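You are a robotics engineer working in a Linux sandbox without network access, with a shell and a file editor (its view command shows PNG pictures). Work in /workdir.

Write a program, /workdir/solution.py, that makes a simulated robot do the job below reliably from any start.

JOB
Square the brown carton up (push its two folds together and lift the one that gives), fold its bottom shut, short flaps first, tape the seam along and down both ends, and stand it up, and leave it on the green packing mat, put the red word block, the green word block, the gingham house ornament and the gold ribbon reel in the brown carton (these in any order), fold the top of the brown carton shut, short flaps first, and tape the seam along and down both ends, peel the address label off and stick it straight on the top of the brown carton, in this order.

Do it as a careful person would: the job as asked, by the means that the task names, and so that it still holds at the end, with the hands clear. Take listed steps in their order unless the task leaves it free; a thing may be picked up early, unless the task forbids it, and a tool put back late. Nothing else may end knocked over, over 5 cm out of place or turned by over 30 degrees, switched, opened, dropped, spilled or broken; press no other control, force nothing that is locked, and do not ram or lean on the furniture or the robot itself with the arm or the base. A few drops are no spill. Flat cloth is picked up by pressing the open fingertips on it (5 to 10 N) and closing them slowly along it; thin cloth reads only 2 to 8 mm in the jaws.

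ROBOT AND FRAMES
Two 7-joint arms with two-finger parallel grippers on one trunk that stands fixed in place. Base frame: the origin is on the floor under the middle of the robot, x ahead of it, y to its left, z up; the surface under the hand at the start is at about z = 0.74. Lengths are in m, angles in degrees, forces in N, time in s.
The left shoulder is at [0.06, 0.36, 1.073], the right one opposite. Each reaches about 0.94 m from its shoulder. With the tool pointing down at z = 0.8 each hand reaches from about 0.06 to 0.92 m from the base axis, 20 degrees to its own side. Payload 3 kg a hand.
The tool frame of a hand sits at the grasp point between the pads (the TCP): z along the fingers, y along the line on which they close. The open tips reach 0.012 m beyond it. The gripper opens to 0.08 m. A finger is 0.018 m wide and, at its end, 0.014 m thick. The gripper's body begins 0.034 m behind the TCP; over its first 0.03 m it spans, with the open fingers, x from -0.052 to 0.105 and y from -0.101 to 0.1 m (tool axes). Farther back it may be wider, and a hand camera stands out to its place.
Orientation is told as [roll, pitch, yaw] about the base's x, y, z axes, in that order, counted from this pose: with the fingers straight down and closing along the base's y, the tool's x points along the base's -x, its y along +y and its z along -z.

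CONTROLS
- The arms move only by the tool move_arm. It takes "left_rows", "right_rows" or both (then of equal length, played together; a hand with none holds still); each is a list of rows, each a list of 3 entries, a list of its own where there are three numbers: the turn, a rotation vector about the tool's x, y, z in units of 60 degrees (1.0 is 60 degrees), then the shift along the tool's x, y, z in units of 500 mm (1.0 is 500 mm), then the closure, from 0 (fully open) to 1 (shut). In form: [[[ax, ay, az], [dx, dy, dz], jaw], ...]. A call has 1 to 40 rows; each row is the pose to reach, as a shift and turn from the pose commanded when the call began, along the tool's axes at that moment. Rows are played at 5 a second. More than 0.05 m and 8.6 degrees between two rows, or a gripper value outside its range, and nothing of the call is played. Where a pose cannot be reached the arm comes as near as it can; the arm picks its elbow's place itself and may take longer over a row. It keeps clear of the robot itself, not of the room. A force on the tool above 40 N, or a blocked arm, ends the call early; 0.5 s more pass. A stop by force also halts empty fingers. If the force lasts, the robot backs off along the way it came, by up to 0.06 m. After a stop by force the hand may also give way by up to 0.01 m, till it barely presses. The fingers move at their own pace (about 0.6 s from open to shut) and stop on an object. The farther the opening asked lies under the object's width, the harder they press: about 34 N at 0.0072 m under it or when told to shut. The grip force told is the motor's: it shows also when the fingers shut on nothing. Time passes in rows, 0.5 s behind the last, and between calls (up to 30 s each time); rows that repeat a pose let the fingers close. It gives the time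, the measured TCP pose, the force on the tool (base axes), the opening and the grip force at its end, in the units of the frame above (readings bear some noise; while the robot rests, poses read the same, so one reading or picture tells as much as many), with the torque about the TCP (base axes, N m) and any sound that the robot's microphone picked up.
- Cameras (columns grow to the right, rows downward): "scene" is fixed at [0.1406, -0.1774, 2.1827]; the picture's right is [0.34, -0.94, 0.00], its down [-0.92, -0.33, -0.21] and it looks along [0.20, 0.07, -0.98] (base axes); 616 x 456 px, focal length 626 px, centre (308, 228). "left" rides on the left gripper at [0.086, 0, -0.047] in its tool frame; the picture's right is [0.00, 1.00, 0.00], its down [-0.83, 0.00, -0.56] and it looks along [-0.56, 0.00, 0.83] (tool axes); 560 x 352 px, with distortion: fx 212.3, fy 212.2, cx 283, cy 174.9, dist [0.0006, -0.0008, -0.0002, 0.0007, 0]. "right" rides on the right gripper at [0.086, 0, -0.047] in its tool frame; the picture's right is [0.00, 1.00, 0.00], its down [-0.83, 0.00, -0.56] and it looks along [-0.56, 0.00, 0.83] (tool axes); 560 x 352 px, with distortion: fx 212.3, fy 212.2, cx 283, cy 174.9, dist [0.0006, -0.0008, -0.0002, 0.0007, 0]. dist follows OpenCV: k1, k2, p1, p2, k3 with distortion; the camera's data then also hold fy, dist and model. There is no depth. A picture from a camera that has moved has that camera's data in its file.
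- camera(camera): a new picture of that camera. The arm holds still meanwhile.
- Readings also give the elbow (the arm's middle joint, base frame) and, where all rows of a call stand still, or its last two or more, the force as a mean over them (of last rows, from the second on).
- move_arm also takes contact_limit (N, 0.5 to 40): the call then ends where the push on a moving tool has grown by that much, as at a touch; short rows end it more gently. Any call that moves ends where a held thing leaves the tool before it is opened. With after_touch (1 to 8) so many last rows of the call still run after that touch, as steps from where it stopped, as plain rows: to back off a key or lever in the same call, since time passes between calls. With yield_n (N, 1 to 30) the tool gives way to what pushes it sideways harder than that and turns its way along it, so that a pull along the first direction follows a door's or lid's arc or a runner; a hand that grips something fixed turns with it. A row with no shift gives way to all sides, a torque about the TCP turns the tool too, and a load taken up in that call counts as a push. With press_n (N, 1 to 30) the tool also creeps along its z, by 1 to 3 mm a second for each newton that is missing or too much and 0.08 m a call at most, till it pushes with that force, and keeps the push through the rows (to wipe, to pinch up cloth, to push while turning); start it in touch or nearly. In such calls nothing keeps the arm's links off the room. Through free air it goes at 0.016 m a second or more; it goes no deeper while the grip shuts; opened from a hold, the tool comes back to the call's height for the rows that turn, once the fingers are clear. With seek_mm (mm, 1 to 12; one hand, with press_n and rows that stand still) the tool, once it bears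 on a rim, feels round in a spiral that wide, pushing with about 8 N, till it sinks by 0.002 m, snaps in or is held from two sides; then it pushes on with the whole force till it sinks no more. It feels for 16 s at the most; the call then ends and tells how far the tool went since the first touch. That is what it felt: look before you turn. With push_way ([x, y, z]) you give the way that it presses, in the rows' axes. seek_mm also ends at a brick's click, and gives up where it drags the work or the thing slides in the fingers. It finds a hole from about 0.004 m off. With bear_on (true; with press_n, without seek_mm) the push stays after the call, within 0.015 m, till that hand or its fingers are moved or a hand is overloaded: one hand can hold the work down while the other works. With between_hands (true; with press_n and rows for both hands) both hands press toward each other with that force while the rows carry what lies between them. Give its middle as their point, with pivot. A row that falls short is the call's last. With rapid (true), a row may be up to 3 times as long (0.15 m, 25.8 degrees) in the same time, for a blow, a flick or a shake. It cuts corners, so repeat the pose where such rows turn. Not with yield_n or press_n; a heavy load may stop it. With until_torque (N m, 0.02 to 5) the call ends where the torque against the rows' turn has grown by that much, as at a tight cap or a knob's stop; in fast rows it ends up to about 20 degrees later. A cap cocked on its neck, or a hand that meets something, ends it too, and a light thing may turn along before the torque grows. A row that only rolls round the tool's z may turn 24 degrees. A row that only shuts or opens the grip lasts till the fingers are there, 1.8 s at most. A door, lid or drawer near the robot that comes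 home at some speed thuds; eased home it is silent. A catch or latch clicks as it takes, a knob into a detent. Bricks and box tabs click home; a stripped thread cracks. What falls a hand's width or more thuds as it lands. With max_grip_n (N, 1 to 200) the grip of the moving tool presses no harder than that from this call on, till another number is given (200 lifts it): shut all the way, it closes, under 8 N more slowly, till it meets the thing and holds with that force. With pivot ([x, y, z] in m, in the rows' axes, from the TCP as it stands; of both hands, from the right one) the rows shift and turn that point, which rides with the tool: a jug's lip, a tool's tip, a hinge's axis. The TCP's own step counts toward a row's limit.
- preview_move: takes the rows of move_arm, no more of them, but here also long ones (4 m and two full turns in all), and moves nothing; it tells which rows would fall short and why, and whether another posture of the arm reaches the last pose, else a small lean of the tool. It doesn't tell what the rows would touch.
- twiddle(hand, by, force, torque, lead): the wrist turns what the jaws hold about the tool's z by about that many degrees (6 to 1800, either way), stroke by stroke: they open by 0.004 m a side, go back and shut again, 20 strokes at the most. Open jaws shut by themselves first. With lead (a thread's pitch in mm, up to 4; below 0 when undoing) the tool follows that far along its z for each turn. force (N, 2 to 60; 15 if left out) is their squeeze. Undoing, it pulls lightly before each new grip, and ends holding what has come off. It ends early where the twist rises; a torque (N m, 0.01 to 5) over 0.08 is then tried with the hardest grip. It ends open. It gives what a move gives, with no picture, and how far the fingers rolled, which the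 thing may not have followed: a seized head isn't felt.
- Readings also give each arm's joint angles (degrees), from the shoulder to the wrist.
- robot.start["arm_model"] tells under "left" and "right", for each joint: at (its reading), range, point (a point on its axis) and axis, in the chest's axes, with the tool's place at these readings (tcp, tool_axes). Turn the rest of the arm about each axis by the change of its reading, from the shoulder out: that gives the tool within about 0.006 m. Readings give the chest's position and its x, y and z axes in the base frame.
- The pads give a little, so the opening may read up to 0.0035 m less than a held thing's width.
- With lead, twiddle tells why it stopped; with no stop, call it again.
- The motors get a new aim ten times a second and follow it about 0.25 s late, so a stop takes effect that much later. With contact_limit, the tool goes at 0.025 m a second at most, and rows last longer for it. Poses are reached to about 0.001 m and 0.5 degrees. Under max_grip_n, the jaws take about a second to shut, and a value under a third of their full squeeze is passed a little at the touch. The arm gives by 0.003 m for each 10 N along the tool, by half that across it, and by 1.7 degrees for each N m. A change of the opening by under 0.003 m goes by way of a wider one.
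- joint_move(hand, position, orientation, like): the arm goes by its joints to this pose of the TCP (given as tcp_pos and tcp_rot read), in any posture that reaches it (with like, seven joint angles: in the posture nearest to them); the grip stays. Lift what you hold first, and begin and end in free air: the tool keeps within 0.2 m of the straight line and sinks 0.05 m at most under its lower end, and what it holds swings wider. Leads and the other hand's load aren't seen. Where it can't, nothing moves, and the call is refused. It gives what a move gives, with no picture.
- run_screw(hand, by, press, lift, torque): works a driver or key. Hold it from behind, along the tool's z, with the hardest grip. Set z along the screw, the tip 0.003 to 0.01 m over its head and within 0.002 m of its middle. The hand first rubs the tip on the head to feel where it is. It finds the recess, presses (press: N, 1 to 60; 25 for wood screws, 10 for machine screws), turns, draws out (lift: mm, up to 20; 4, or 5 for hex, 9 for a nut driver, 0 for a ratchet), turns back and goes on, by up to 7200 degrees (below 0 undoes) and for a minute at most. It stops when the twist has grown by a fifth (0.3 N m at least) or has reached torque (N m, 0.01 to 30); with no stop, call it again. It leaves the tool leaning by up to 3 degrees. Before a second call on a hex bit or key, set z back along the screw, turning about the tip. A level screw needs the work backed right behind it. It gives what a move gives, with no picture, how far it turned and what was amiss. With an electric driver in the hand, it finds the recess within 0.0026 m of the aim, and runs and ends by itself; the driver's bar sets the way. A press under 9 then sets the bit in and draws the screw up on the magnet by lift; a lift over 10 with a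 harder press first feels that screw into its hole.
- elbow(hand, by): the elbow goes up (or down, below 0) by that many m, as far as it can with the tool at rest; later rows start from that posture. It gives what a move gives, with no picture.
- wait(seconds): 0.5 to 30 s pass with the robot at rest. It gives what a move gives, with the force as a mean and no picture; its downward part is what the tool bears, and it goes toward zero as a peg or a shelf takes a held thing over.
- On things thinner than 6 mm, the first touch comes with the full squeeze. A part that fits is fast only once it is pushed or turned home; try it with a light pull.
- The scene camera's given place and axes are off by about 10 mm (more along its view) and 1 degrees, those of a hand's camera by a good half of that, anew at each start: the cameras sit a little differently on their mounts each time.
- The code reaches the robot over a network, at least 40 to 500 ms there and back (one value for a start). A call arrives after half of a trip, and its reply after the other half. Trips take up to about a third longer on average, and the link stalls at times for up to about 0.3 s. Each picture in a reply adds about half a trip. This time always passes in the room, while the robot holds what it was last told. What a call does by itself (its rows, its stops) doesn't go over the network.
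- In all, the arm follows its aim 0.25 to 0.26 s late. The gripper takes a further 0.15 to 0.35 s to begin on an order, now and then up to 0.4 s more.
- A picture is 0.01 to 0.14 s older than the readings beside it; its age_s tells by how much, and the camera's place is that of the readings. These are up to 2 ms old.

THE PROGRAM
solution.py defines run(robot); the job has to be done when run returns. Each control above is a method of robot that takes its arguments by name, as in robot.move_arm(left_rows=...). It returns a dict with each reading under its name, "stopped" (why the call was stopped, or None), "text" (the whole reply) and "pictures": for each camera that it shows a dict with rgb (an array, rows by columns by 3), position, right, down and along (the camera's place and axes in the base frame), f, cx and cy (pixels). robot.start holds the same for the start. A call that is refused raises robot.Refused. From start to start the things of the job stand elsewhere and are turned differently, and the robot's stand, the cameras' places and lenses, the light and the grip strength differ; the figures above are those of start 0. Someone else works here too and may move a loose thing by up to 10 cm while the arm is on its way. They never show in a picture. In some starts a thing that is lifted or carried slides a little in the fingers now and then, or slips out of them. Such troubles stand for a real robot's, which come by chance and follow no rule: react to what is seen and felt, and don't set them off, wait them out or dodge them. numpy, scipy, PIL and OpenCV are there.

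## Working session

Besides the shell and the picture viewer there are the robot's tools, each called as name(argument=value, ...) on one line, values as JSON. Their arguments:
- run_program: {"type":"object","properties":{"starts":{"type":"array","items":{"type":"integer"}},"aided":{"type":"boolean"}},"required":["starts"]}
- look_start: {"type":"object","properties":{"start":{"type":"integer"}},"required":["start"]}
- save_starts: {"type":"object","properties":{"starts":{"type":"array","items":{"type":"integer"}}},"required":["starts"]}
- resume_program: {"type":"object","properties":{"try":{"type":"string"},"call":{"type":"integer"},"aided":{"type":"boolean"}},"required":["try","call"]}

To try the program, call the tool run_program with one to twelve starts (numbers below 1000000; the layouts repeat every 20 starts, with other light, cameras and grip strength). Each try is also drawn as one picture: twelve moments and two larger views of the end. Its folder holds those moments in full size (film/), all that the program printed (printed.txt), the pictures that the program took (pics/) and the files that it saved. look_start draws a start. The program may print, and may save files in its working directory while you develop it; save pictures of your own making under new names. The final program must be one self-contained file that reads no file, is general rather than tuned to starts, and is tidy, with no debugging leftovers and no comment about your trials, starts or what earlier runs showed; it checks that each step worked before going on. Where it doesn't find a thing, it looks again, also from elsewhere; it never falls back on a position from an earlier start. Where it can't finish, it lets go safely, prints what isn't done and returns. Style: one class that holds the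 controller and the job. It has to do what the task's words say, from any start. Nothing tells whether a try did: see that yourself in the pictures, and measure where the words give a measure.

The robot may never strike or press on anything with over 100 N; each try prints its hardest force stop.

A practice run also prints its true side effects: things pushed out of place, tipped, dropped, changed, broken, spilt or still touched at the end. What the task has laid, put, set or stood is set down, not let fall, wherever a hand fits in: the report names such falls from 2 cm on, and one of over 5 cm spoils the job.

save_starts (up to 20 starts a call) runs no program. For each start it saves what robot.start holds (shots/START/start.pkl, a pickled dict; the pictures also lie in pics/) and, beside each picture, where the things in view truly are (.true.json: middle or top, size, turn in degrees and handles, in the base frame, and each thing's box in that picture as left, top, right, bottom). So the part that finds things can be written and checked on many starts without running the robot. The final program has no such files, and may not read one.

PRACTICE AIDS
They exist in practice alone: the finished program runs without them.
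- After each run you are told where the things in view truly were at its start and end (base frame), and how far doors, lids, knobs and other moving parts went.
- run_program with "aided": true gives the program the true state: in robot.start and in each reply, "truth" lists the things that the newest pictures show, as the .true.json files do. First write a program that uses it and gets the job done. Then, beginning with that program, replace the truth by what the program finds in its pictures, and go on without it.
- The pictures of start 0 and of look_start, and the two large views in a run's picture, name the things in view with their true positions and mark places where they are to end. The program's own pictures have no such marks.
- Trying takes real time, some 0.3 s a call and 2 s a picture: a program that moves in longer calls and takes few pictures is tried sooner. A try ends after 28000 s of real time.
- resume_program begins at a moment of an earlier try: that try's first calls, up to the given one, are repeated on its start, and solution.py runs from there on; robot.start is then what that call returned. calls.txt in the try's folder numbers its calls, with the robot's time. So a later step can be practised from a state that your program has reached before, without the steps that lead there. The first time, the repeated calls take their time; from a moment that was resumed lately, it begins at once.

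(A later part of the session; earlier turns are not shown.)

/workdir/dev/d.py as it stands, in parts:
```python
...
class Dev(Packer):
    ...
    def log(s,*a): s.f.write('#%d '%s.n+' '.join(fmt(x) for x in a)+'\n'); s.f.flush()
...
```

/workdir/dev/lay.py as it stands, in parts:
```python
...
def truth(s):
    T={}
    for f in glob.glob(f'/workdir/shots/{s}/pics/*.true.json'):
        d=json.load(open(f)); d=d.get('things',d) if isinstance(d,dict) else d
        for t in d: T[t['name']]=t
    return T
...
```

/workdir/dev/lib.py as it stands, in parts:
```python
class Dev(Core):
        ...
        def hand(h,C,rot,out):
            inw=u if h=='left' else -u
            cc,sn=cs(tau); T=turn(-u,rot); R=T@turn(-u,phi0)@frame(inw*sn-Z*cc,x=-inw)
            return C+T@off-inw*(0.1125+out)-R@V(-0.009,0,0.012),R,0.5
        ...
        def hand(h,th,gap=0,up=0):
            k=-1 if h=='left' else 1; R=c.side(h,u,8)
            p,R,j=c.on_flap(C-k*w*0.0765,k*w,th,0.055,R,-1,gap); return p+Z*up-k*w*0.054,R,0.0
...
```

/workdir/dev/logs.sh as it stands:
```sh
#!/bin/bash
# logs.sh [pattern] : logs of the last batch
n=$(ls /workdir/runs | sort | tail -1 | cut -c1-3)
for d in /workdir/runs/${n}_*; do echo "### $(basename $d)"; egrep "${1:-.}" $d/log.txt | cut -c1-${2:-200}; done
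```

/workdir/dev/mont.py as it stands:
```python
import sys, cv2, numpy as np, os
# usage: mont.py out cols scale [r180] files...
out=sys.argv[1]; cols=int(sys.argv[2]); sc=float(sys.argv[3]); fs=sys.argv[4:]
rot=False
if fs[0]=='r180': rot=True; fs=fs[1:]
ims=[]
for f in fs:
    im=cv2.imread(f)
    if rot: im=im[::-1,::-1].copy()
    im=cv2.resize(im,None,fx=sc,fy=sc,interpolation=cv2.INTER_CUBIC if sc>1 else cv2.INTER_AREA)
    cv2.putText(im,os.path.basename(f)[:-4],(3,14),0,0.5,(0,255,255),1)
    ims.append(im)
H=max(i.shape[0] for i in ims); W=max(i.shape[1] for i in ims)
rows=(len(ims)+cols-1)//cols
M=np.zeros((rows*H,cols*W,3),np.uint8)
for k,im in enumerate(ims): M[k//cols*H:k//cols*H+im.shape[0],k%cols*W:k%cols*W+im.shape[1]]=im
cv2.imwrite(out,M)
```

run_program(starts=[208,138,216,213], aided=true)

```text
start 208: the program ran to its end; ended at 1764 s after 789 calls; force stops 0; side effects: order label is still touched; picture: runs/078_start208/film.png
truly, at the start (base frame, m): brown carton middle [0.505, -0.078, 0.742], turned -66.0 degrees; green packing mat top [0.516, -0.085, 0.74], turned -90.0 degrees; red word block middle [0.397, 0.192, 0.758], turned 143.0 degrees; green word block middle [0.397, 0.37, 0.758], turned 133.0 degrees; gingham house ornament middle [0.5, 0.166, 0.751], turned 4.0 degrees; gold ribbon reel middle [0.507, 0.303, 0.754], turned -47.0 degrees; address label middle [0.702, 0.217, 0.815], turned -126.0 degrees; brown carton back top flap middle [0.647, -0.18, 0.751], turned to 0.0 degrees (shut 90.0, open 0.0); brown carton back wall middle [0.565, -0.215, 0.751], turned to 178.0 degrees (shut 90.0, open 0.0); label feeder middle [0.733, 0.195, 0.777], turned -126.0 degrees; brown carton front top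 flap middle [0.586, -0.042, 0.742], turned to 0.0 degrees (shut 90.0, open 0.0); brown carton left top flap middle [0.568, -0.012, 0.748], turned to 0.0 degrees (shut 90.0, open 0.0); brown carton left wall middle [0.491, -0.046, 0.748], turned to 2.0 degrees (shut 90.0, open 0.0); brown carton back bottom flap middle [0.484, -0.251, 0.751], turned to 0.0 degrees (shut 90.0, open 0.0); brown carton front bottom flap middle [0.424, -0.114, 0.742], turned to 0.0 degrees (shut 90.0, open 0.0); brown carton left bottom flap middle [0.413, -0.08, 0.748], turned to 0.0 degrees (shut 90.0, open 0.0)
truly, at the end (base frame, m): brown carton middle [0.592, -0.124, 0.792], turned -91.0 degrees; address label middle [0.561, 0.093, 1.046], turned 179.0 degrees; brown carton left top flap middle [0.516, -0.051, 0.838], turned to 91.5 degrees (shut 90.0, open 0.0); brown carton right top flap middle [0.513, -0.198, 0.839], turned to 90.7 degrees (shut 90.0, open 0.0); brown carton left wall middle [0.516, -0.013, 0.792], turned to 88.8 degrees (shut 90.0, open 0.0); brown carton right wall middle [0.513, -0.236, 0.792], turned to 88.8 degrees (shut 90.0, open 0.0); brown carton front top flap middle [0.553, -0.123, 0.843], turned to 90.3 degrees (shut 90.0, open 0.0); brown carton back top flap middle [0.476, -0.125, 0.843], turned to 90.2 degrees (shut 90.0, open 0.0); red tape gun middle [0.608, -0.389, 0.769], turned 23.0 degrees; label feeder middle [0.733, 0.195, 0.777], turned -126.0 degrees; brown carton back wall middle [0.438, -0.125, 0.792], turned to 91.2 degrees (shut 90.0, open 0.0)
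truly, parts that move: brown carton back top flap turns from 90 (shut) to 0 (open) degrees: 0 at the start, -83.3 to 90.4 on the way, 90.2 at the end; brown carton back wall turns from 90 (shut) to 0 (open) degrees: 178 at the start, 45 to 178 on the way, 91.2 at the end; brown carton front top flap turns from 90 (shut) to 0 (open) degrees: 0 at the start, -84.4 to 90.4 on the way, 90.3 at the end; brown carton left top flap turns from 90 (shut) to 0 (open) degrees: 0 at the start, -86 to 154.3 on the way, 91.5 at the end; brown carton left wall turns from 90 (shut) to 0 (open) degrees: 2 at the start, 2 to 135 on the way, 88.8 at the end; brown carton back bottom flap turns from 90 (shut) to 0 (open) degrees: 0 at the start, -85.9 to 90.5 on the way, 90 at the end; brown carton front bottom flap turns from 90 (shut) to 0 (open) degrees: 0 at the start, -85.3 to 90.4 on the way, 90 at the end; brown carton left bottom flap turns from 90 (shut) to 0 (open) degrees: 0 at the start, 0 to 152.3 on the way, 89.7 at the end
Trying again, because the label is not on the carton.
Trying again, because the label is not on the carton.
Trying again, because the label is not on the carton.
Trying again, because the label is not on the carton.
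Stopped, because the label is not on the carton. Not done: press the label down.

start 138: the program ran to its end; ended at 873 s after 423 calls; force stops 0; side effects: none; picture: runs/078_start138/film.png
truly, at the start (base frame, m): brown carton middle [0.515, -0.143, 0.742], turned -71.0 degrees; green packing mat top [0.466, -0.185, 0.74], turned -90.0 degrees; red word block middle [0.357, 0.047, 0.758], turned 42.0 degrees; brown carton inside top [0.472, -0.157, 0.818], turned -71.0 degrees; green word block middle [0.356, 0.189, 0.758], turned -128.0 degrees; gingham house ornament middle [0.453, 0.059, 0.751], turned 6.0 degrees; gold ribbon reel middle [0.452, 0.193, 0.754], turned -109.0 degrees; address label middle [0.545, 0.09, 0.815], turned -79.0 degrees; label feeder middle [0.582, 0.098, 0.777], turned -79.0 degrees; brown carton back wall middle [0.563, -0.285, 0.751], turned to 178.0 degrees (shut 90.0, open 0.0); brown carton back bottom flap middle [0.478, -0.313, 0.751], turned to 0.0 degrees (shut 90.0, open 0.0); brown carton back top flap middle [0.647, -0.256, 0.751], turned to 0.0 degrees (shut 90.0, open 0.0); red tape gun middle [0.526, -0.504, 0.769], turned -10.0 degrees; brown carton front bottom flap middle [0.43, -0.171, 0.742], turned to 0.0 degrees (shut 90.0, open 0.0); brown carton left wall middle [0.503, -0.109, 0.748], turned to 2.0 degrees (shut 90.0, open 0.0); brown carton left bottom flap middle [0.423, -0.136, 0.748], turned to 0.0 degrees (shut 90.0, open 0.0)
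truly, at the end (base frame, m): red word block middle [0.357, 0.047, 0.758], turned 42.0 degrees; brown carton inside top [0.443, -0.161, 0.818], turned -90.0 degrees; green word block middle [0.356, 0.189, 0.758], turned -128.0 degrees; gingham house ornament middle [0.453, 0.059, 0.751], turned 6.0 degrees; gold ribbon reel middle [0.452, 0.193, 0.754], turned -109.0 degrees; address label middle [0.545, 0.09, 0.815], turned -79.0 degrees; brown carton left wall middle [0.487, -0.051, 0.819], turned to 88.3 degrees (shut 90.0, open 0.0); brown carton left top flap middle [0.572, -0.051, 0.819], turned to -0.0 degrees (shut 90.0, open 0.0); brown carton right wall middle [0.488, -0.275, 0.819], turned to 88.3 degrees (shut 90.0, open 0.0); brown carton right top flap middle [0.573, -0.274, 0.818], turned to 0.0 degrees (shut 90.0, open 0.0); brown carton back wall middle [0.487, -0.165, 0.895], turned to 91.7 degrees (shut 90.0, open 0.0); brown carton back top flap middle [0.576, -0.165, 0.895], turned to 1.0 degrees (shut 90.0, open 0.0); brown carton right bottom flap middle [0.441, -0.237, 0.82], turned to 90.0 degrees (shut 90.0, open 0.0); label feeder middle [0.582, 0.098, 0.777], turned -79.0 degrees; brown carton back bottom flap middle [0.437, -0.166, 0.857], turned to 90.2 degrees (shut 90.0, open 0.0); red tape gun middle [0.526, -0.505, 0.769], turned -9.0 degrees
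truly, parts that move: brown carton back wall turns from 90 (shut) to 0 (open) degrees: 178 at the start, 45 to 178 on the way, 91.7 at the end; brown carton back bottom flap turns from 90 (shut) to 0 (open) degrees: 0 at the start, -85.2 to 90.4 on the way, 90.2 at the end; brown carton back top flap turns from 90 (shut) to 0 (open) degrees: 0 at the start, -0.6 to 1.4 on the way, 1 at the end; brown carton front bottom flap turns from 90 (shut) to 0 (open) degrees: 0 at the start, -84.2 to 90.4 on the way, 90.3 at the end; brown carton left wall turns from 90 (shut) to 0 (open) degrees: 2 at the start, 2 to 135 on the way, 88.3 at the end; brown carton left bottom flap turns from 90 (shut) to 0 (open) degrees: 0 at the start, 0 to 155.5 on the way, 90.7 at the end; brown carton left top flap turns from 90 (shut) to 0 (open) degrees: 0 at the start, 0 to 0 on the way, -0 at the end; brown carton front top flap turns from 90 (shut) to 0 (open) degrees: 0 at the start, 0 to 1.5 on the way, 0.9 at the end
Trying again, because something is in the way of the hands.
Trying again, because something is in the way of the hands.
Trying again, because something is in the way of the hands.
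Trying again, because something is in the way of the hands.
Stopped, because something is in the way of the hands. Not done: stand it up, open its top, put the red word block in, put the green word block in, put the gingham house ornament in, put the gold ribbon reel in, fold its top shut, tape its top, leave it on the mat, stick the label on, press the label down.

start 216: the program ran to its end; ended at 1524 s after 682 calls; force stops 0; side effects: none; picture: runs/078_start216/film.png
truly, at the start (base frame, m): brown carton middle [0.567, -0.201, 0.742], turned -113.0 degrees; green packing mat top [0.466, -0.235, 0.74], turned -90.0 degrees; red word block middle [0.382, -0.019, 0.758], turned -105.0 degrees; brown carton inside top [0.526, -0.184, 0.818], turned -113.0 degrees; green word block middle [0.362, 0.12, 0.758], turned 46.0 degrees; gingham house ornament middle [0.502, 0.072, 0.751], turned 40.0 degrees; gold ribbon reel middle [0.483, 0.168, 0.754], turned -68.0 degrees; address label middle [0.666, 0.026, 0.815], turned -71.0 degrees; brown carton back top flap middle [0.589, -0.374, 0.751], turned to 0.0 degrees (shut 90.0, open 0.0); brown carton back wall middle [0.508, -0.339, 0.751], turned to 178.0 degrees (shut 90.0, open 0.0); brown carton back bottom flap middle [0.426, -0.304, 0.751], turned to 0.0 degrees (shut 90.0, open 0.0); red tape gun middle [0.559, -0.548, 0.769], turned -5.0 degrees; brown carton front top flap middle [0.648, -0.236, 0.742], turned to 0.0 degrees (shut 90.0, open 0.0); label feeder middle [0.702, 0.038, 0.777], turned -71.0 degrees; brown carton left top flap middle [0.659, -0.203, 0.748], turned to 0.0 degrees (shut 90.0, open 0.0); brown carton left wall middle [0.581, -0.169, 0.748], turned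 to 2.0 degrees (shut 90.0, open 0.0)
truly, at the end (base frame, m): brown carton middle [0.577, -0.193, 0.792], turned -92.0 degrees; address label middle [0.464, -0.195, 0.845], turned 178.0 degrees; red tape gun middle [0.56, -0.549, 0.769], turned -4.0 degrees; brown carton left top flap middle [0.504, -0.118, 0.839], turned to 90.3 degrees (shut 90.0, open 0.0); brown carton left wall middle [0.505, -0.08, 0.792], turned to 88.4 degrees (shut 90.0, open 0.0); brown carton right top flap middle [0.496, -0.265, 0.838], turned to 92.2 degrees (shut 90.0, open 0.0); brown carton right wall middle [0.495, -0.303, 0.792], turned to 88.4 degrees (shut 90.0, open 0.0); label feeder middle [0.702, 0.038, 0.777], turned -71.0 degrees; brown carton back top flap middle [0.461, -0.192, 0.843], turned to 90.2 degrees (shut 90.0, open 0.0); red t-shirt middle [0.427, -0.912, 0.762], its own corners (two of the hem, then the upper outer ends) [[0.483, -0.867, 0.756], [0.48, -0.899, 0.741], [0.423, -0.884, 0.741], [0.48, -1.016, 0.741]], the middle of its top edge [0.392, -0.928, 0.744], 23% lying open
truly, parts that move: brown carton back top flap turns from 90 (shut) to 0 (open) degrees: 0 at the start, -83.9 to 90.4 on the way, 90.2 at the end; brown carton back wall turns from 90 (shut) to 0 (open) degrees: 178 at the start, 45 to 178 on the way, 91.6 at the end; brown carton back bottom flap turns from 90 (shut) to 0 (open) degrees: 0 at the start, -86.3 to 90.4 on the way, 89.9 at the end; brown carton front top flap turns from 90 (shut) to 0 (open) degrees: 0 at the start, -84.9 to 90.4 on the way, 90.3 at the end; brown carton left top flap turns from 90 (shut) to 0 (open) degrees: 0 at the start, -86.4 to 152.1 on the way, 90.3 at the end; brown carton left wall turns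 from 90 (shut) to 0 (open) degrees: 2 at the start, 2 to 135 on the way, 88.4 at the end; brown carton front bottom flap turns from 90 (shut) to 0 (open) degrees: 0 at the start, -86.2 to 90.4 on the way, 90 at the end; brown carton left bottom flap turns from 90 (shut) to 0 (open) degrees: 0 at the start, 0 to 154.5 on the way, 89.7 at the end
Trying again, because something is in the way of the hand.
The job is done.

start 213: the program ran to its end; ended at 877 s after 407 calls; force stops 0; side effects: none; picture: runs/078_start213/film.png
truly, at the start (base frame, m): brown carton middle [0.461, -0.11, 0.742], turned -90.0 degrees; green packing mat top [0.466, -0.185, 0.74], turned -90.0 degrees; red word block middle [0.327, 0.068, 0.758], turned 151.0 degrees; brown carton inside top [0.416, -0.11, 0.818], turned -90.0 degrees; green word block middle [0.519, 0.214, 0.758], turned 91.0 degrees; gingham house ornament middle [0.494, 0.1, 0.751], turned 121.0 degrees; gold ribbon reel middle [0.325, 0.19, 0.754], turned -35.0 degrees; address label middle [0.584, 0.115, 0.815], turned -90.0 degrees; label feeder middle [0.622, 0.115, 0.777], turned -90.0 degrees; brown carton back wall middle [0.461, -0.26, 0.751], turned to 178.0 degrees (shut 90.0, open 0.0); brown carton back top flap middle [0.55, -0.26, 0.751], turned to 0.0 degrees (shut 90.0, open 0.0); brown carton back bottom flap middle [0.372, -0.26, 0.751], turned to 0.0 degrees (shut 90.0, open 0.0); brown carton front top flap middle [0.55, -0.11, 0.742], turned to 0.0 degrees (shut 90.0, open 0.0); brown carton left wall middle [0.461, -0.075, 0.748], turned to 2.0 degrees (shut 90.0, open 0.0); brown carton left top flap middle [0.546, -0.075, 0.748], turned to 0.0 degrees (shut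 90.0, open 0.0); brown carton front bottom flap middle [0.372, -0.11, 0.742], turned to 0.0 degrees (shut 90.0, open 0.0)
truly, at the end (base frame, m): red word block middle [0.327, 0.068, 0.758], turned 151.0 degrees; brown carton inside top [0.445, -0.137, 0.818], turned -90.0 degrees; green word block middle [0.519, 0.214, 0.758], turned 91.0 degrees; gingham house ornament middle [0.494, 0.1, 0.751], turned 121.0 degrees; gold ribbon reel middle [0.325, 0.19, 0.754], turned -35.0 degrees; address label middle [0.584, 0.115, 0.815], turned -90.0 degrees; brown carton left wall middle [0.489, -0.027, 0.819], turned to 88.5 degrees (shut 90.0, open 0.0); brown carton right wall middle [0.491, -0.25, 0.819], turned to 88.5 degrees (shut 90.0, open 0.0); brown carton left top flap middle [0.574, -0.026, 0.819], turned to 0.0 degrees (shut 90.0, open 0.0); brown carton right top flap middle [0.576, -0.25, 0.818], turned to -0.0 degrees (shut 90.0, open 0.0); brown carton back wall middle [0.49, -0.14, 0.895], turned to 91.5 degrees (shut 90.0, open 0.0); brown carton back top flap middle [0.579, -0.14, 0.895], turned to 0.8 degrees (shut 90.0, open 0.0); brown carton left bottom flap middle [0.443, -0.065, 0.818], turned to 90.0 degrees (shut 90.0, open 0.0); label feeder middle [0.622, 0.115, 0.777], turned -90.0 degrees; brown carton back bottom flap middle [0.44, -0.141, 0.857], turned to 90.3 degrees (shut 90.0, open 0.0); red tape gun middle [0.485, -0.49, 0.769], turned 7.0 degrees
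truly, parts that move: brown carton back wall turns from 90 (shut) to 0 (open) degrees: 178 at the start, 45 to 178 on the way, 91.5 at the end; brown carton back top flap turns from 90 (shut) to 0 (open) degrees: 0 at the start, 0 to 1.6 on the way, 0.8 at the end; brown carton back bottom flap turns from 90 (shut) to 0 (open) degrees: 0 at the start, -85.5 to 90.4 on the way, 90.3 at the end; brown carton front top flap turns from 90 (shut) to 0 (open) degrees: 0 at the start, 0 to 1.9 on the way, 1.1 at the end; brown carton left wall turns from 90 (shut) to 0 (open) degrees: 2 at the start, 2 to 135 on the way, 88.5 at the end; brown carton left top flap turns from 90 (shut) to 0 (open) degrees: 0 at the start, 0 to 0 on the way, 0 at the end; brown carton front bottom flap turns from 90 (shut) to 0 (open) degrees: 0 at the start, -85.2 to 90.4 on the way, 90.3 at the end; brown carton left bottom flap turns from 90 (shut) to 0 (open) degrees: 0 at the start, 0 to 153.1 on the way, 90 at the end
Trying again, because something is in the way of the hands.
Trying again, because something is in the way of the hands.
Trying again, because something is in the way of the hands.
Trying again, because something is in the way of the hands.
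Stopped, because something is in the way of the hands. Not done: stand it up, open its top, put the red word block in, put the green word block in, put the gingham house ornament in, put the gold ribbon reel in, fold its top shut, tape its top, leave it on the mat, stick the label on, press the label down.
```

```bash
cd /workdir; dev/logs.sh "TROUBLE|EXC|END|REFUSED|taped|label |offset|in hand| set | ! " 200
```

```text
### 078_start138
#292  ! heard: snap
#308   taped True
#360 TROUBLE something is in the way of the hands [('stand_up', 1402), ('roll_over', 917), ('carry', 880)] [10,43,16,97,48,82,-68] [-8,37,4,101,22,102,-86] bbf=90 btf=1 bw=91 lbf=90 lw=88 rbf=90 rw=88
#375 TROUBLE something is in the way of the hands [('stand_up', 1402), ('roll_over', 917), ('carry', 880)] [9,44,17,97,47,82,-68] [-8,38,4,101,22,101,-86] bbf=90 btf=1 bw=91 lbf=90 lw=88 rw=88
#390 TROUBLE something is in the way of the hands [('stand_up', 1402), ('roll_over', 917), ('carry', 880)] [9,43,17,97,47,81,-68] [-8,37,4,101,22,101,-85] bbf=90 btf=1 bw=91 lbf=90 lw=88 rw=88
#405 TROUBLE something is in the way of the hands [('stand_up', 1402), ('roll_over', 917), ('carry', 880)] [9,43,17,98,48,81,-68] [-8,37,4,101,22,101,-86] bbf=90 btf=1 bw=91 lbf=90 lw=88 rw=88
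#420 TROUBLE something is in the way of the hands [('stand_up', 1402), ('roll_over', 917), ('carry', 880)] [9,43,17,97,47,81,-68] [-8,37,5,101,22,101,-85] bbf=90 btf=1 bw=91 lbf=90 lw=88 rw=88
#423 END t=872
### 078_start208
#299  ! heard: snap
#316   taped True
#421   set [31.,-5.,18.] -176.000 9
#442   set [-22.,3.,17.] 15.000 7
#463   set [2.,1.,46.] -86.000 0
#484   set [-1.,4.,70.] -163.000 0
#647  ! heard: snap
#664   taped True
#680 == label t=1564
#696   offset [-1.3,0.,-4.9] [0.,0.5,0.]
#696   in hand 1.20 (array([ 2.,  2., 48.]), 59)
#702 == press_label t=1619
#710   label 0.30 None (array([0.03345646, 0.16659708, 0.2285    ]), 172.0, 61, [0.978, 1.064])
#710 TROUBLE the label is not on the carton [] [-4,14,29,104,32,74,5] [-34,6,33,111,26,88,-16] btf=90 bw=91 fbf=90 ftf=90 lbf=89 ltf=91 lw=88 rtf=90 rw=88
#729   label 0.30 None (array([0.03978979, 0.16393042, 0.2265    ]), 177.0, 61, [0.98, 1.058])
#729 TROUBLE the label is not on the carton [] [-4,14,30,104,32,74,4] [-34,6,32,111,27,88,-16] btf=90 bw=91 fbf=90 ftf=90 lbf=89 ltf=91 lw=88 rtf=90 rw=88
#748   label 0.30 None (array([0.03978979, 0.16393042, 0.2265    ]), 178.0, 61, [0.98, 1.058])
#748 TROUBLE the label is not on the carton [] [-4,14,29,104,32,74,5] [-33,6,32,111,26,88,-16] btf=90 bw=91 fbf=90 ftf=90 lbf=89 ltf=91 lw=88 rtf=90 rw=88
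#767   label 0.30 None (array([0.04178979, 0.16393042, 0.2255    ]), 178.0, 61, [0.979, 1.058])
#767 TROUBLE the label is not on the carton [] [-4,14,29,104,32,74,5] [-33,6,32,111,27,88,-16] btf=90 bw=91 fbf=90 ftf=90 lbf=89 ltf=91 lw=88 rtf=90 rw=88
#786   label 0.30 None (array([0.04223423, 0.16393042, 0.2265    ]), 178.0, 61, [0.979, 1.058])
#786 TROUBLE the label is not on the carton [] [-4,14,29,104,32,74,4] [-33,6,32,111,27,88,-16] btf=90 bw=91 fbf=90 ftf=90 lbf=89 ltf=91 lw=88 rtf=90 rw=88
#789 END t=1763
### 078_start213
#291  ! heard: snap
#308   taped True
#344 TROUBLE something is in the way of the hands [('stand_up', 1402), ('roll_over', 917), ('carry', 880)] [8,40,15,100,48,83,-70] [-7,37,6,100,23,101,-83] bbf=90 btf=0 bw=91 lbf=90 lw=88 rbf=91 rw=88
#359 TROUBLE something is in the way of the hands [('stand_up', 1402), ('roll_over', 917), ('carry', 880)] [8,41,16,100,47,83,-69] [-8,38,7,100,23,101,-83] bbf=90 btf=0 bw=91 lbf=90 lw=88 rw=88
#374 TROUBLE something is in the way of the hands [('stand_up', 1402), ('roll_over', 917), ('carry', 880)] [8,40,15,100,48,82,-69] [-7,38,6,100,23,101,-84] bbf=90 btf=0 bw=91 lbf=90 lw=88 rw=88
#389 TROUBLE something is in the way of the hands [('stand_up', 1402), ('roll_over', 917), ('carry', 880)] [8,40,16,100,47,82,-70] [-8,38,7,100,23,100,-83] bbf=90 btf=0 bw=91 lbf=90 lw=88 rw=88
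#404 TROUBLE something is in the way of the hands [('stand_up', 1402), ('roll_over', 917), ('carry', 880)] [8,40,16,100,48,82,-70] [-7,38,5,100,23,101,-84] bbf=90 btf=0 bw=91 lbf=90 lw=88 rw=88
#407 END t=877
### 078_start216
#270  ! heard: snap
#286   taped True
#375   set [37.,-4.,18.] -176.000 0
#387 TROUBLE something is in the way of the hand [('pack', 1287)] [40,14,-1,151,-62,27,-34] [-32,-16,1,135,0,62,-31] bw=91 lbf=89 ltf=-48 lw=88 rtf=-48 rw=88
#415   set [-26.,2.,17.] -163.000 6
#436   set [-1.,2.,47.] -85.000 1
#457   set [-2.,4.,72.] -164.000 1
#602  ! heard: snap
#618   taped True
#634 == label t=1426
#650   offset [-0.4,0.,1.8] [0.,0.5,0.]
#650   in hand 1.11 (array([ 2.,  3., 41.]), 59)
#656 == press_label t=1486
#660   label 1.13 (array([-0.036 ,  0.002 ,  0.0525]), '-1.5') (array([-0.03555556,  0.00250265,  0.0525    ]), 178.0, 0, [0.845, 0.845])
#682 END t=1524
```

```bash
cd /workdir; egrep "==|carton|TROUBLE" runs/078_start138/log.txt | sed -n '/== stand_up/,$p' | head -8 | cut -c1-200; egrep "==|carton|TROUBLE" runs/071_start138/log.txt | sed -n '/== stand_up/,$p' | head -6 | cut -c1-200; egrep "==|carton|TROUBLE" runs/078_start213/log.txt | sed -n '/== stand_up/,$p' | head -5 | cut -c1-200; sed -n '/== pack green/,/== pack ging/p' runs/078_start216/log.txt | cut -c1-200; grep -h roller runs/078_start208/log.txt | cut -c1-260; sed -n 686,712p runs/078_start208/calls.txt | tr '\n' ';'; ls runs/078_start208/film; python3 dev/mont.py view/a.png 2 1.4 runs/078_start208/p696_right.png runs/078_start208/p704_left.png runs/078_start208/p706_right.png runs/078_start208/p710_right.png
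```

```text
#308 == stand_up t=634
#324   carton 0.61 0.61 [0.491,-0.161] -88 moved [1.,-1.] [90, 90, 91, 90] err [1.3,-1.2] 0.0 [90, 90, 91, 90] w91
#340   carton 0.74 0.74 [0.495,-0.138] -90 moved [5.,2.] [0, 0, 0, 0] err [2.7,1.2] -0.6 [1, 0, 0, 0] w91
#356   carton 0.75 0.75 [0.49,-0.163] -90 moved [0.,2.] [0, 0, 0, 0] err [2.7,1.] -0.6 [1, 0, 0, 0] w91
#360 TROUBLE something is in the way of the hands [('stand_up', 1402), ('roll_over', 917), ('carry', 880)] [10,43,16,97,48,82,-68] [-8,37,4,101,22,102,-86] bbf=90 btf=1 bw=91 lbf=90 lw=88 rbf=90 rw=88
#371   carton 0.64 0.64 [0.49,-0.163] -90 moved [0.,0.] [0, 0, 0, 0] err [2.6,1.2] -0.6 [1, 0, 0, 0] w91
#375 TROUBLE something is in the way of the hands [('stand_up', 1402), ('roll_over', 917), ('carry', 880)] [9,44,17,97,47,82,-68] [-8,38,4,101,22,101,-86] bbf=90 btf=1 bw=91 lbf=90 lw=88 rw=88
#386   carton 0.64 0.64 [0.49,-0.163] -90 moved [0.,0.] [0, 0, 0, 0] err [2.6,1.2] -0.6 [1, 0, 0, 0] w91
#312 == stand_up t=623
#328   carton 0.63 0.63 [0.492,-0.16] -88 moved [2.,0.] [90, 90, 90, 88] err [0.9,-0.1] 0.1 [90, 90, 91, 91] w90
#344   carton 0.78 0.78 [0.494,-0.138] -90 moved [4.,2.] [0, 0, 0, 0] err [2.6,1.5] -0.3 [1, 0, 0, 0] w90
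#360   carton 0.80 0.80 [0.491,-0.163] -90 moved [1.,2.] [0, 0, 0, 0] err [3.2,1.1] -0.7 [1, 0, 0, 0] w90
#376   carton 0.90 0.90 [0.521,-0.203] -90 moved [4.,2.] [0, 0, 0, 0] err [1.5,0.6] 0.3 [0, 0, 1, 0] w90
#376 == open_top t=756
#308 == stand_up t=661
#324   carton 0.59 0.59 [0.49,-0.139] -90 moved [0.,1.] [90, 90, 91, 91] err [-0.,0.8] -0.0 [90, 90, 90, 92] w91
#340   carton 0.78 0.78 [0.492,-0.14] -89 moved [2.,0.] [0, 0, 0, 0] err [1.8,-0.6] 0.1 [0, 1, 0, 0] w91
#344 TROUBLE something is in the way of the hands [('stand_up', 1402), ('roll_over', 917), ('carry', 880)] [8,40,15,100,48,83,-70] [-7,37,6,100,23,101,-83] bbf=90 btf=0 bw=91 lbf=90 lw=88 rbf=91 rw=88
#355   carton 0.64 0.64 [0.492,-0.139] -89 moved [0.,1.] [0, 0, 0, 0] err [1.8,0.1] 0.0 [0, 1, 0, 0] w91
#379 == pack green word block t=867
#382   green True 1.53 [0.361,0.12] 49 err [-1.,0.,4.]
#385   green True 1.50 [0.361,0.12] 46 err [-1.,0.,1.]
#387 TROUBLE something is in the way of the hand [('pack', 1287)] [40,14,-1,151,-62,27,-34] [-32,-16,1,135,0,62,-31] bw=91 lbf=89 ltf=-48 lw=88 rtf=-48 rw=88
#398   carton 1.04 1.04 [0.516,-0.255] -85 moved [-0.,0.] [-49, -47, -50, -50] err [0.2,-1.3] 0.2 [-46, -47, -48, -48] w91
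#401   green True 1.51 [0.373,0.064] 51 err [-0.,0.,4.]
#404   green True 1.66 [0.373,0.065] 49 err [0.,1.,2.]
#407   hold 0.040 [-14.,0.,12.] 0
#409   hold 0.040 [-14.,0.,12.] 0
#415   set [-26.,2.,17.] -163.000 6
#419   carton 0.94 0.94 [0.516,-0.255] -85 moved [1.,0.] [-49, -47, -50, -50] err [0.8,-1.4] 0.2 [-46, -47, -48, -48] w91
#419 == pack gingham house ornament t=946
#223   roller 1 1 0 0 0 2 3 3 3 3 3 4 3 4/24r 4/25 4/26 5/28 5/29r 5/29 5/30r 5/30 off107.3 tw21 sag-3 sl-5 [-125.,-2.,-10.]
#234   roller 0 0 0 0 0 0 1 0 5r 7 off14.5 tw0 sag-2 sl-5 [-107.,-4.,11.]
#254   roller 8 8 7 4r 7 5r 5 7 6r 5 7 6 5r 5 7 6r 6 7 5 6 off3.3 tw-1 sag-1 sl-6 [-4.,-2.,9.]
#273   roller 5 7 8r 8/23r 9/23r 14/23 20r 15r 7r 5 8 7r 5 7 7r 6 7 off5.4 tw1 sag0 sl-2 [105.,1.,12.]
#298   roller 0 0 1 1 0 0 3 4 3r 4 4r 3 4r 4/23 3/23 5/25 6/25 5/25r 6/26 4/26 6/27 off115.5 tw-15 sag2 sl-4 [127.,5.,-61.]
#569   roller 0 0 0 1 3 3 3 4 4 4 4 4/23r 4/24 4/25 4/26 5/27 5/28r 5/29 5/29r 5/30 off110.2 tw19 sag-5 sl-4 [-127.,-9.,-10.]
#580   roller 0 0 0 0 0 0 0 0 2 6r off13.5 tw-0 sag-3 sl-6 [-105.,-9.,11.]
#595   roller 7 7 7r 7 4r 7 6r 6 7 4 7 6r 5r 7 7r off4.9 tw-1 sag-3 sl-5 [-3.,-7.,9.]
#619   roller 5 7 6 7 8r 10/23r 17/23 23 10 5r 8 7 7r 5 4 8 5r 6 7 6 6 7 off4.7 tw2 sag-1 sl-4 [100.,-0.,14.]
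#646   roller 0 0 1 0 0 0 0 2 4 4r 4 4 4 4r 4 4/23 3/23 4/24 5/25 6/26 5/26r 5/27S 6/27 off112.0 tw-15 sag1 sl-4 [122.,1.,-60.]
686 1578.8 s move_arm;687 1581.7 s move_arm;688 1583.3 s move_arm;689 1584.9 s move_arm;690 1586.8 s move_arm;691 1591.6 s move_arm;692 1593.0 s move_arm;693 1594.8 s joint_move;694 1596.4 s move_arm;695 1599.5 s joint_move;696 1599.8 s camera;697 1602.9 s joint_move;698 1605.2 s move_arm;699 1610.2 s move_arm;700 1612.1 s move_arm;701 1617.5 s move_arm;702 1619.9 s move_arm;703 1621.5 s joint_move;704 1621.9 s camera;705 1623.9 s joint_move;706 1624.2 s camera;707 1627.6 s joint_move;708 1627.9 s camera;709 1630.2 s joint_move;710 1630.5 s camera;711 1632.6 s move_arm;712 1634.2 s move_arm;00_0s.png
01_73s.png
02_137s.png
03_195s.png
04_275s.png
05_433s.png
06_598s.png
07_913s.png
08_1067s.png
09_1254s.png
10_1546s.png
11_1764s.png
```

View /workdir/view/a.png

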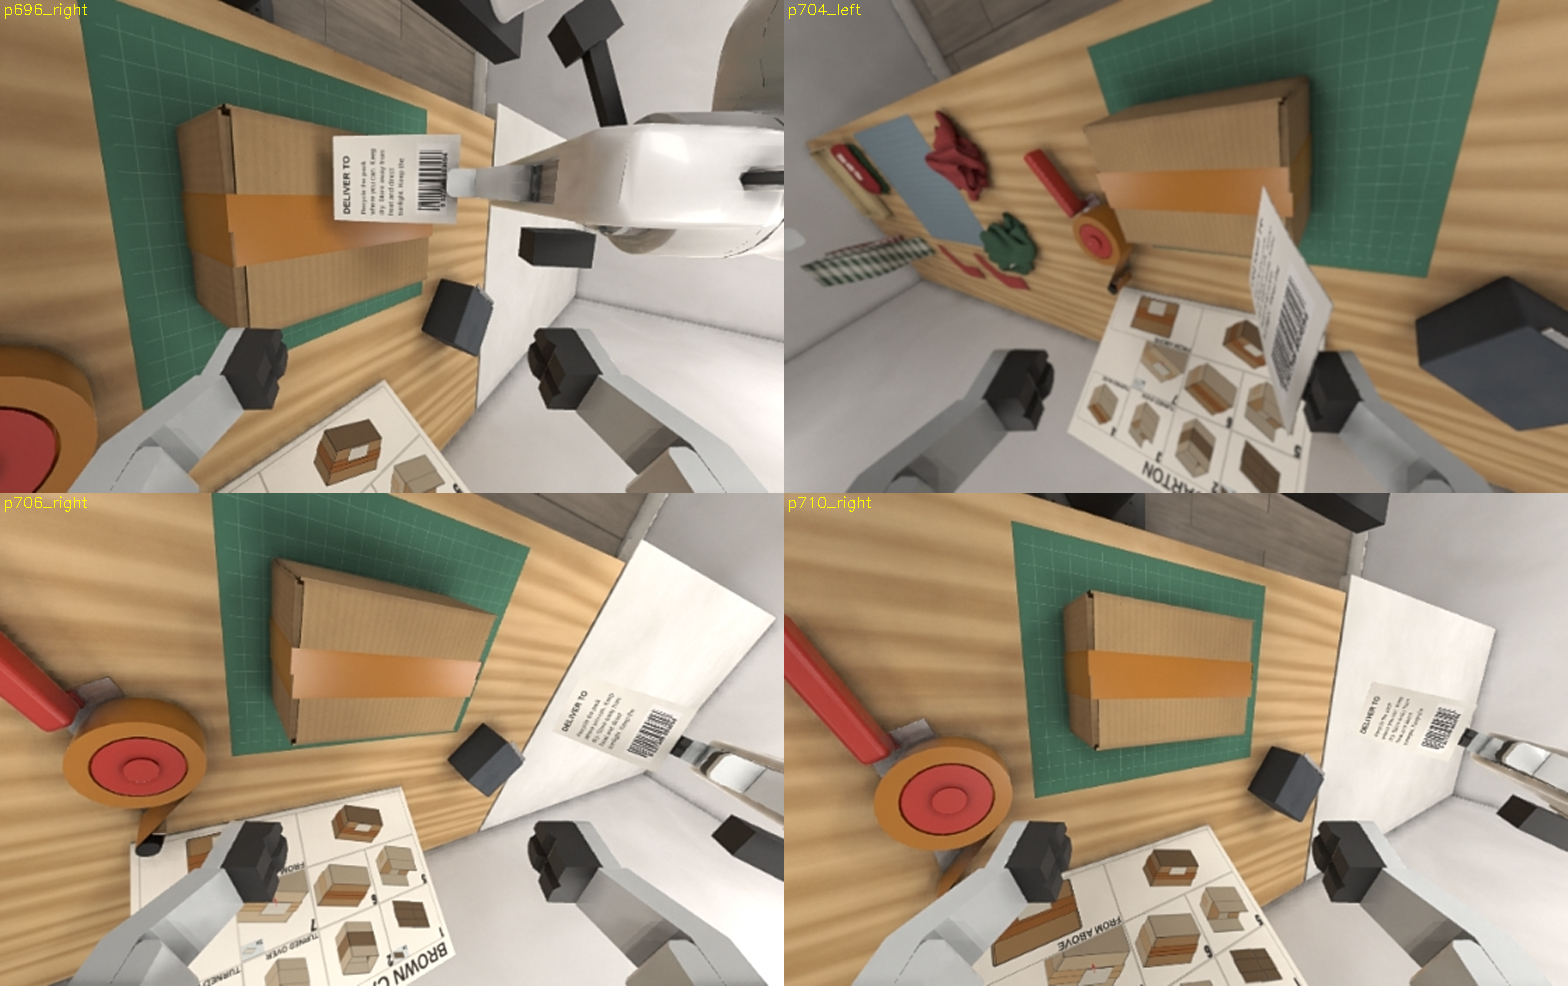

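```bash
cd /workdir && python3 - <<'E'
import json,re
for run in ('078_start208','078_start216','071_start130','071_start131'):
    L=open('runs/%s/log.txt'%run).read()
    n0=int(re.findall(r'#(\d+) +offset',L)[-1]); print(run,re.findall(r'offset.*|in hand.*',L)[-2:])
    for l in open('runs/%s/truth.jsonl'%run):
        d=json.loads(l)
        if n0-9<=d['n']<=n0+6:
            T={t['name']:t for t in d['truth']}
            t=T.get('address label'); f=T.get('brown carton back top flap')
            if t: print('  ',d['n']-n0,t['centre'],t['tilt'],t['foot_top_z'],f and f['centre'])
E
```

```text
078_start208 ['offset [-1.3,0.,-4.9] [0.,0.5,0.]', 'in hand 1.20 (array([ 2.,  2., 48.]), 59)']
   -9 [0.702, 0.217, 0.816] 0 [0.815, 0.817] [0.477, -0.126, 0.843]
   -8 [0.706, 0.214, 0.821] 9 [0.815, 0.827] [0.477, -0.126, 0.843]
   -7 [0.709, 0.211, 0.825] 12 [0.815, 0.835] [0.477, -0.126, 0.843]
   -6 [0.699, 0.218, 0.839] 54 [0.815, 0.863] [0.477, -0.126, 0.843]
   -5 [0.65, 0.253, 0.881] 59 [0.842, 0.919] [0.477, -0.126, 0.843]
   -4 [0.651, 0.253, 0.979] 58 [0.941, 1.017] [0.477, -0.126, 0.843]
   -3 [0.479, -0.147, 0.974] 64 [0.935, 1.014] [0.477, -0.126, 0.843]
   -2 [0.48, -0.15, 0.905] 60 [0.866, 0.943] [0.477, -0.126, 0.843]
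   -1 [0.479, -0.15, 0.906] 59 [0.867, 0.944] [0.477, -0.126, 0.843]
   0 [0.479, -0.15, 0.906] 59 [0.867, 0.944] [0.477, -0.126, 0.843]
   1 [0.48, -0.149, 0.905] 59 [0.867, 0.944] [0.477, -0.126, 0.843]
   2 [0.48, -0.148, 0.882] 55 [0.844, 0.919] [0.477, -0.126, 0.843]
   3 [0.48, -0.136, 0.858] 4 [0.845, 0.872] [0.476, -0.126, 0.843]
   4 [0.481, -0.134, 0.856] 14 [0.845, 0.867] [0.476, -0.125, 0.843]
   5 [0.482, -0.088, 0.856] 14 [0.845, 0.867] [0.476, -0.125, 0.843]
   6 [0.484, 0.009, 0.912] 63 [0.872, 0.952] [0.476, -0.125, 0.843]
078_start216 ['offset [-0.4,0.,1.8] [0.,0.5,0.]', 'in hand 1.11 (array([ 2.,  3., 41.]), 59)']
   -9 [0.666, 0.026, 0.816] 0 [0.815, 0.817] [0.462, -0.197, 0.843]
   -8 [0.668, 0.026, 0.822] 0 [0.815, 0.829] [0.462, -0.197, 0.843]
   -7 [0.669, 0.027, 0.828] 20 [0.815, 0.841] [0.462, -0.197, 0.843]
   -6 [0.671, 0.027, 0.831] 11 [0.815, 0.847] [0.462, -0.197, 0.843]
   -5 [0.603, 0.004, 0.888] 59 [0.85, 0.927] [0.462, -0.197, 0.843]
   -4 [0.604, 0.002, 0.99] 60 [0.951, 1.028] [0.462, -0.197, 0.843]
   -3 [0.464, -0.215, 0.982] 60 [0.943, 1.021] [0.462, -0.197, 0.843]
   -2 [0.465, -0.216, 0.912] 59 [0.874, 0.951] [0.462, -0.197, 0.843]
   -1 [0.465, -0.215, 0.912] 59 [0.874, 0.951] [0.462, -0.197, 0.843]
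   0 [0.465, -0.215, 0.912] 59 [0.874, 0.951] [0.462, -0.197, 0.843]
   1 [0.465, -0.216, 0.912] 60 [0.874, 0.951] [0.462, -0.197, 0.843]
   2 [0.465, -0.218, 0.882] 57 [0.844, 0.92] [0.462, -0.197, 0.843]
   3 [0.464, -0.207, 0.858] 2 [0.844, 0.871] [0.462, -0.197, 0.843]
   4 [0.464, -0.202, 0.856] 2 [0.844, 0.867] [0.462, -0.195, 0.843]
   5 [0.464, -0.195, 0.845] 0 [0.845, 0.845] [0.461, -0.192, 0.843]
   6 [0.464, -0.195, 0.845] 0 [0.845, 0.845] [0.461, -0.192, 0.843]
071_start130 ['offset [0.,0.,1.8] [0.,0.,0.]', 'in hand 1.10 (array([ 1.,  3., 43.]), 60)']
   -9 [0.726, 0.142, 0.816] 0 [0.815, 0.817] [0.492, -0.16, 0.843]
   -8 [0.73, 0.142, 0.821] 8 [0.815, 0.826] [0.492, -0.16, 0.843]
   -7 [0.732, 0.142, 0.827] 16 [0.815, 0.838] [0.492, -0.16, 0.843]
   -6 [0.732, 0.142, 0.828] 3 [0.815, 0.842] [0.492, -0.16, 0.843]
   -5 [0.66, 0.145, 0.886] 59 [0.847, 0.924] [0.492, -0.16, 0.843]
   -4 [0.66, 0.145, 0.985] 59 [0.946, 1.023] [0.492, -0.16, 0.843]
   -3 [0.497, -0.18, 0.981] 60 [0.942, 1.019] [0.492, -0.16, 0.843]
   -2 [0.497, -0.179, 0.91] 60 [0.872, 0.949] [0.492, -0.16, 0.843]
   -1 [0.497, -0.179, 0.91] 60 [0.872, 0.949] [0.492, -0.16, 0.843]
   0 [0.497, -0.179, 0.91] 60 [0.872, 0.949] [0.492, -0.16, 0.843]
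   1 [0.497, -0.179, 0.91] 60 [0.871, 0.949] [0.492, -0.16, 0.843]
   2 [0.498, -0.184, 0.881] 54 [0.844, 0.918] [0.492, -0.16, 0.843]
   3 [0.497, -0.171, 0.857] 0 [0.844, 0.87] [0.493, -0.159, 0.843]
   4 [0.497, -0.168, 0.855] 4 [0.844, 0.865] [0.493, -0.159, 0.843]
   5 [0.496, -0.152, 0.845] 0 [0.844, 0.846] [0.491, -0.146, 0.843]
   6 [0.496, -0.152, 0.845] 0 [0.844, 0.846] [0.491, -0.146, 0.843]
071_start131 ['offset [-2.6,0.,0.5] [0.,0.5,0.]', 'in hand 1.21 (array([ 2.,  3., 44.]), 59)']
   -9 [0.684, 0.115, 0.816] 0 [0.815, 0.818] [0.494, -0.16, 0.843]
   -8 [0.685, 0.115, 0.822] 0 [0.815, 0.828] [0.494, -0.16, 0.843]
   -7 [0.689, 0.115, 0.826] 0 [0.815, 0.837] [0.494, -0.16, 0.843]
   -6 [0.691, 0.115, 0.828] 3 [0.815, 0.841] [0.494, -0.16, 0.843]
   -5 [0.619, 0.114, 0.885] 59 [0.846, 0.923] [0.494, -0.16, 0.843]
   -4 [0.618, 0.115, 0.986] 59 [0.948, 1.025] [0.494, -0.16, 0.843]
   -3 [0.495, -0.178, 0.979] 59 [0.94, 1.017] [0.494, -0.16, 0.843]
   -2 [0.496, -0.178, 0.91] 58 [0.872, 0.948] [0.494, -0.16, 0.843]
   -1 [0.496, -0.178, 0.91] 59 [0.871, 0.948] [0.494, -0.16, 0.843]
   0 [0.496, -0.178, 0.91] 59 [0.871, 0.948] [0.494, -0.16, 0.843]
   1 [0.496, -0.179, 0.91] 59 [0.871, 0.948] [0.494, -0.16, 0.843]
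   2 [0.498, -0.182, 0.881] 53 [0.844, 0.917] [0.494, -0.16, 0.843]
   3 [0.498, -0.168, 0.857] 0 [0.844, 0.87] [0.494, -0.159, 0.843]
   4 [0.498, -0.165, 0.855] 4 [0.844, 0.865] [0.494, -0.159, 0.843]
   5 [0.498, -0.162, 0.845] 0 [0.844, 0.846] [0.494, -0.159, 0.843]
   6 [0.498, -0.162, 0.845] 0 [0.844, 0.846] [0.494, -0.159, 0.843]
```

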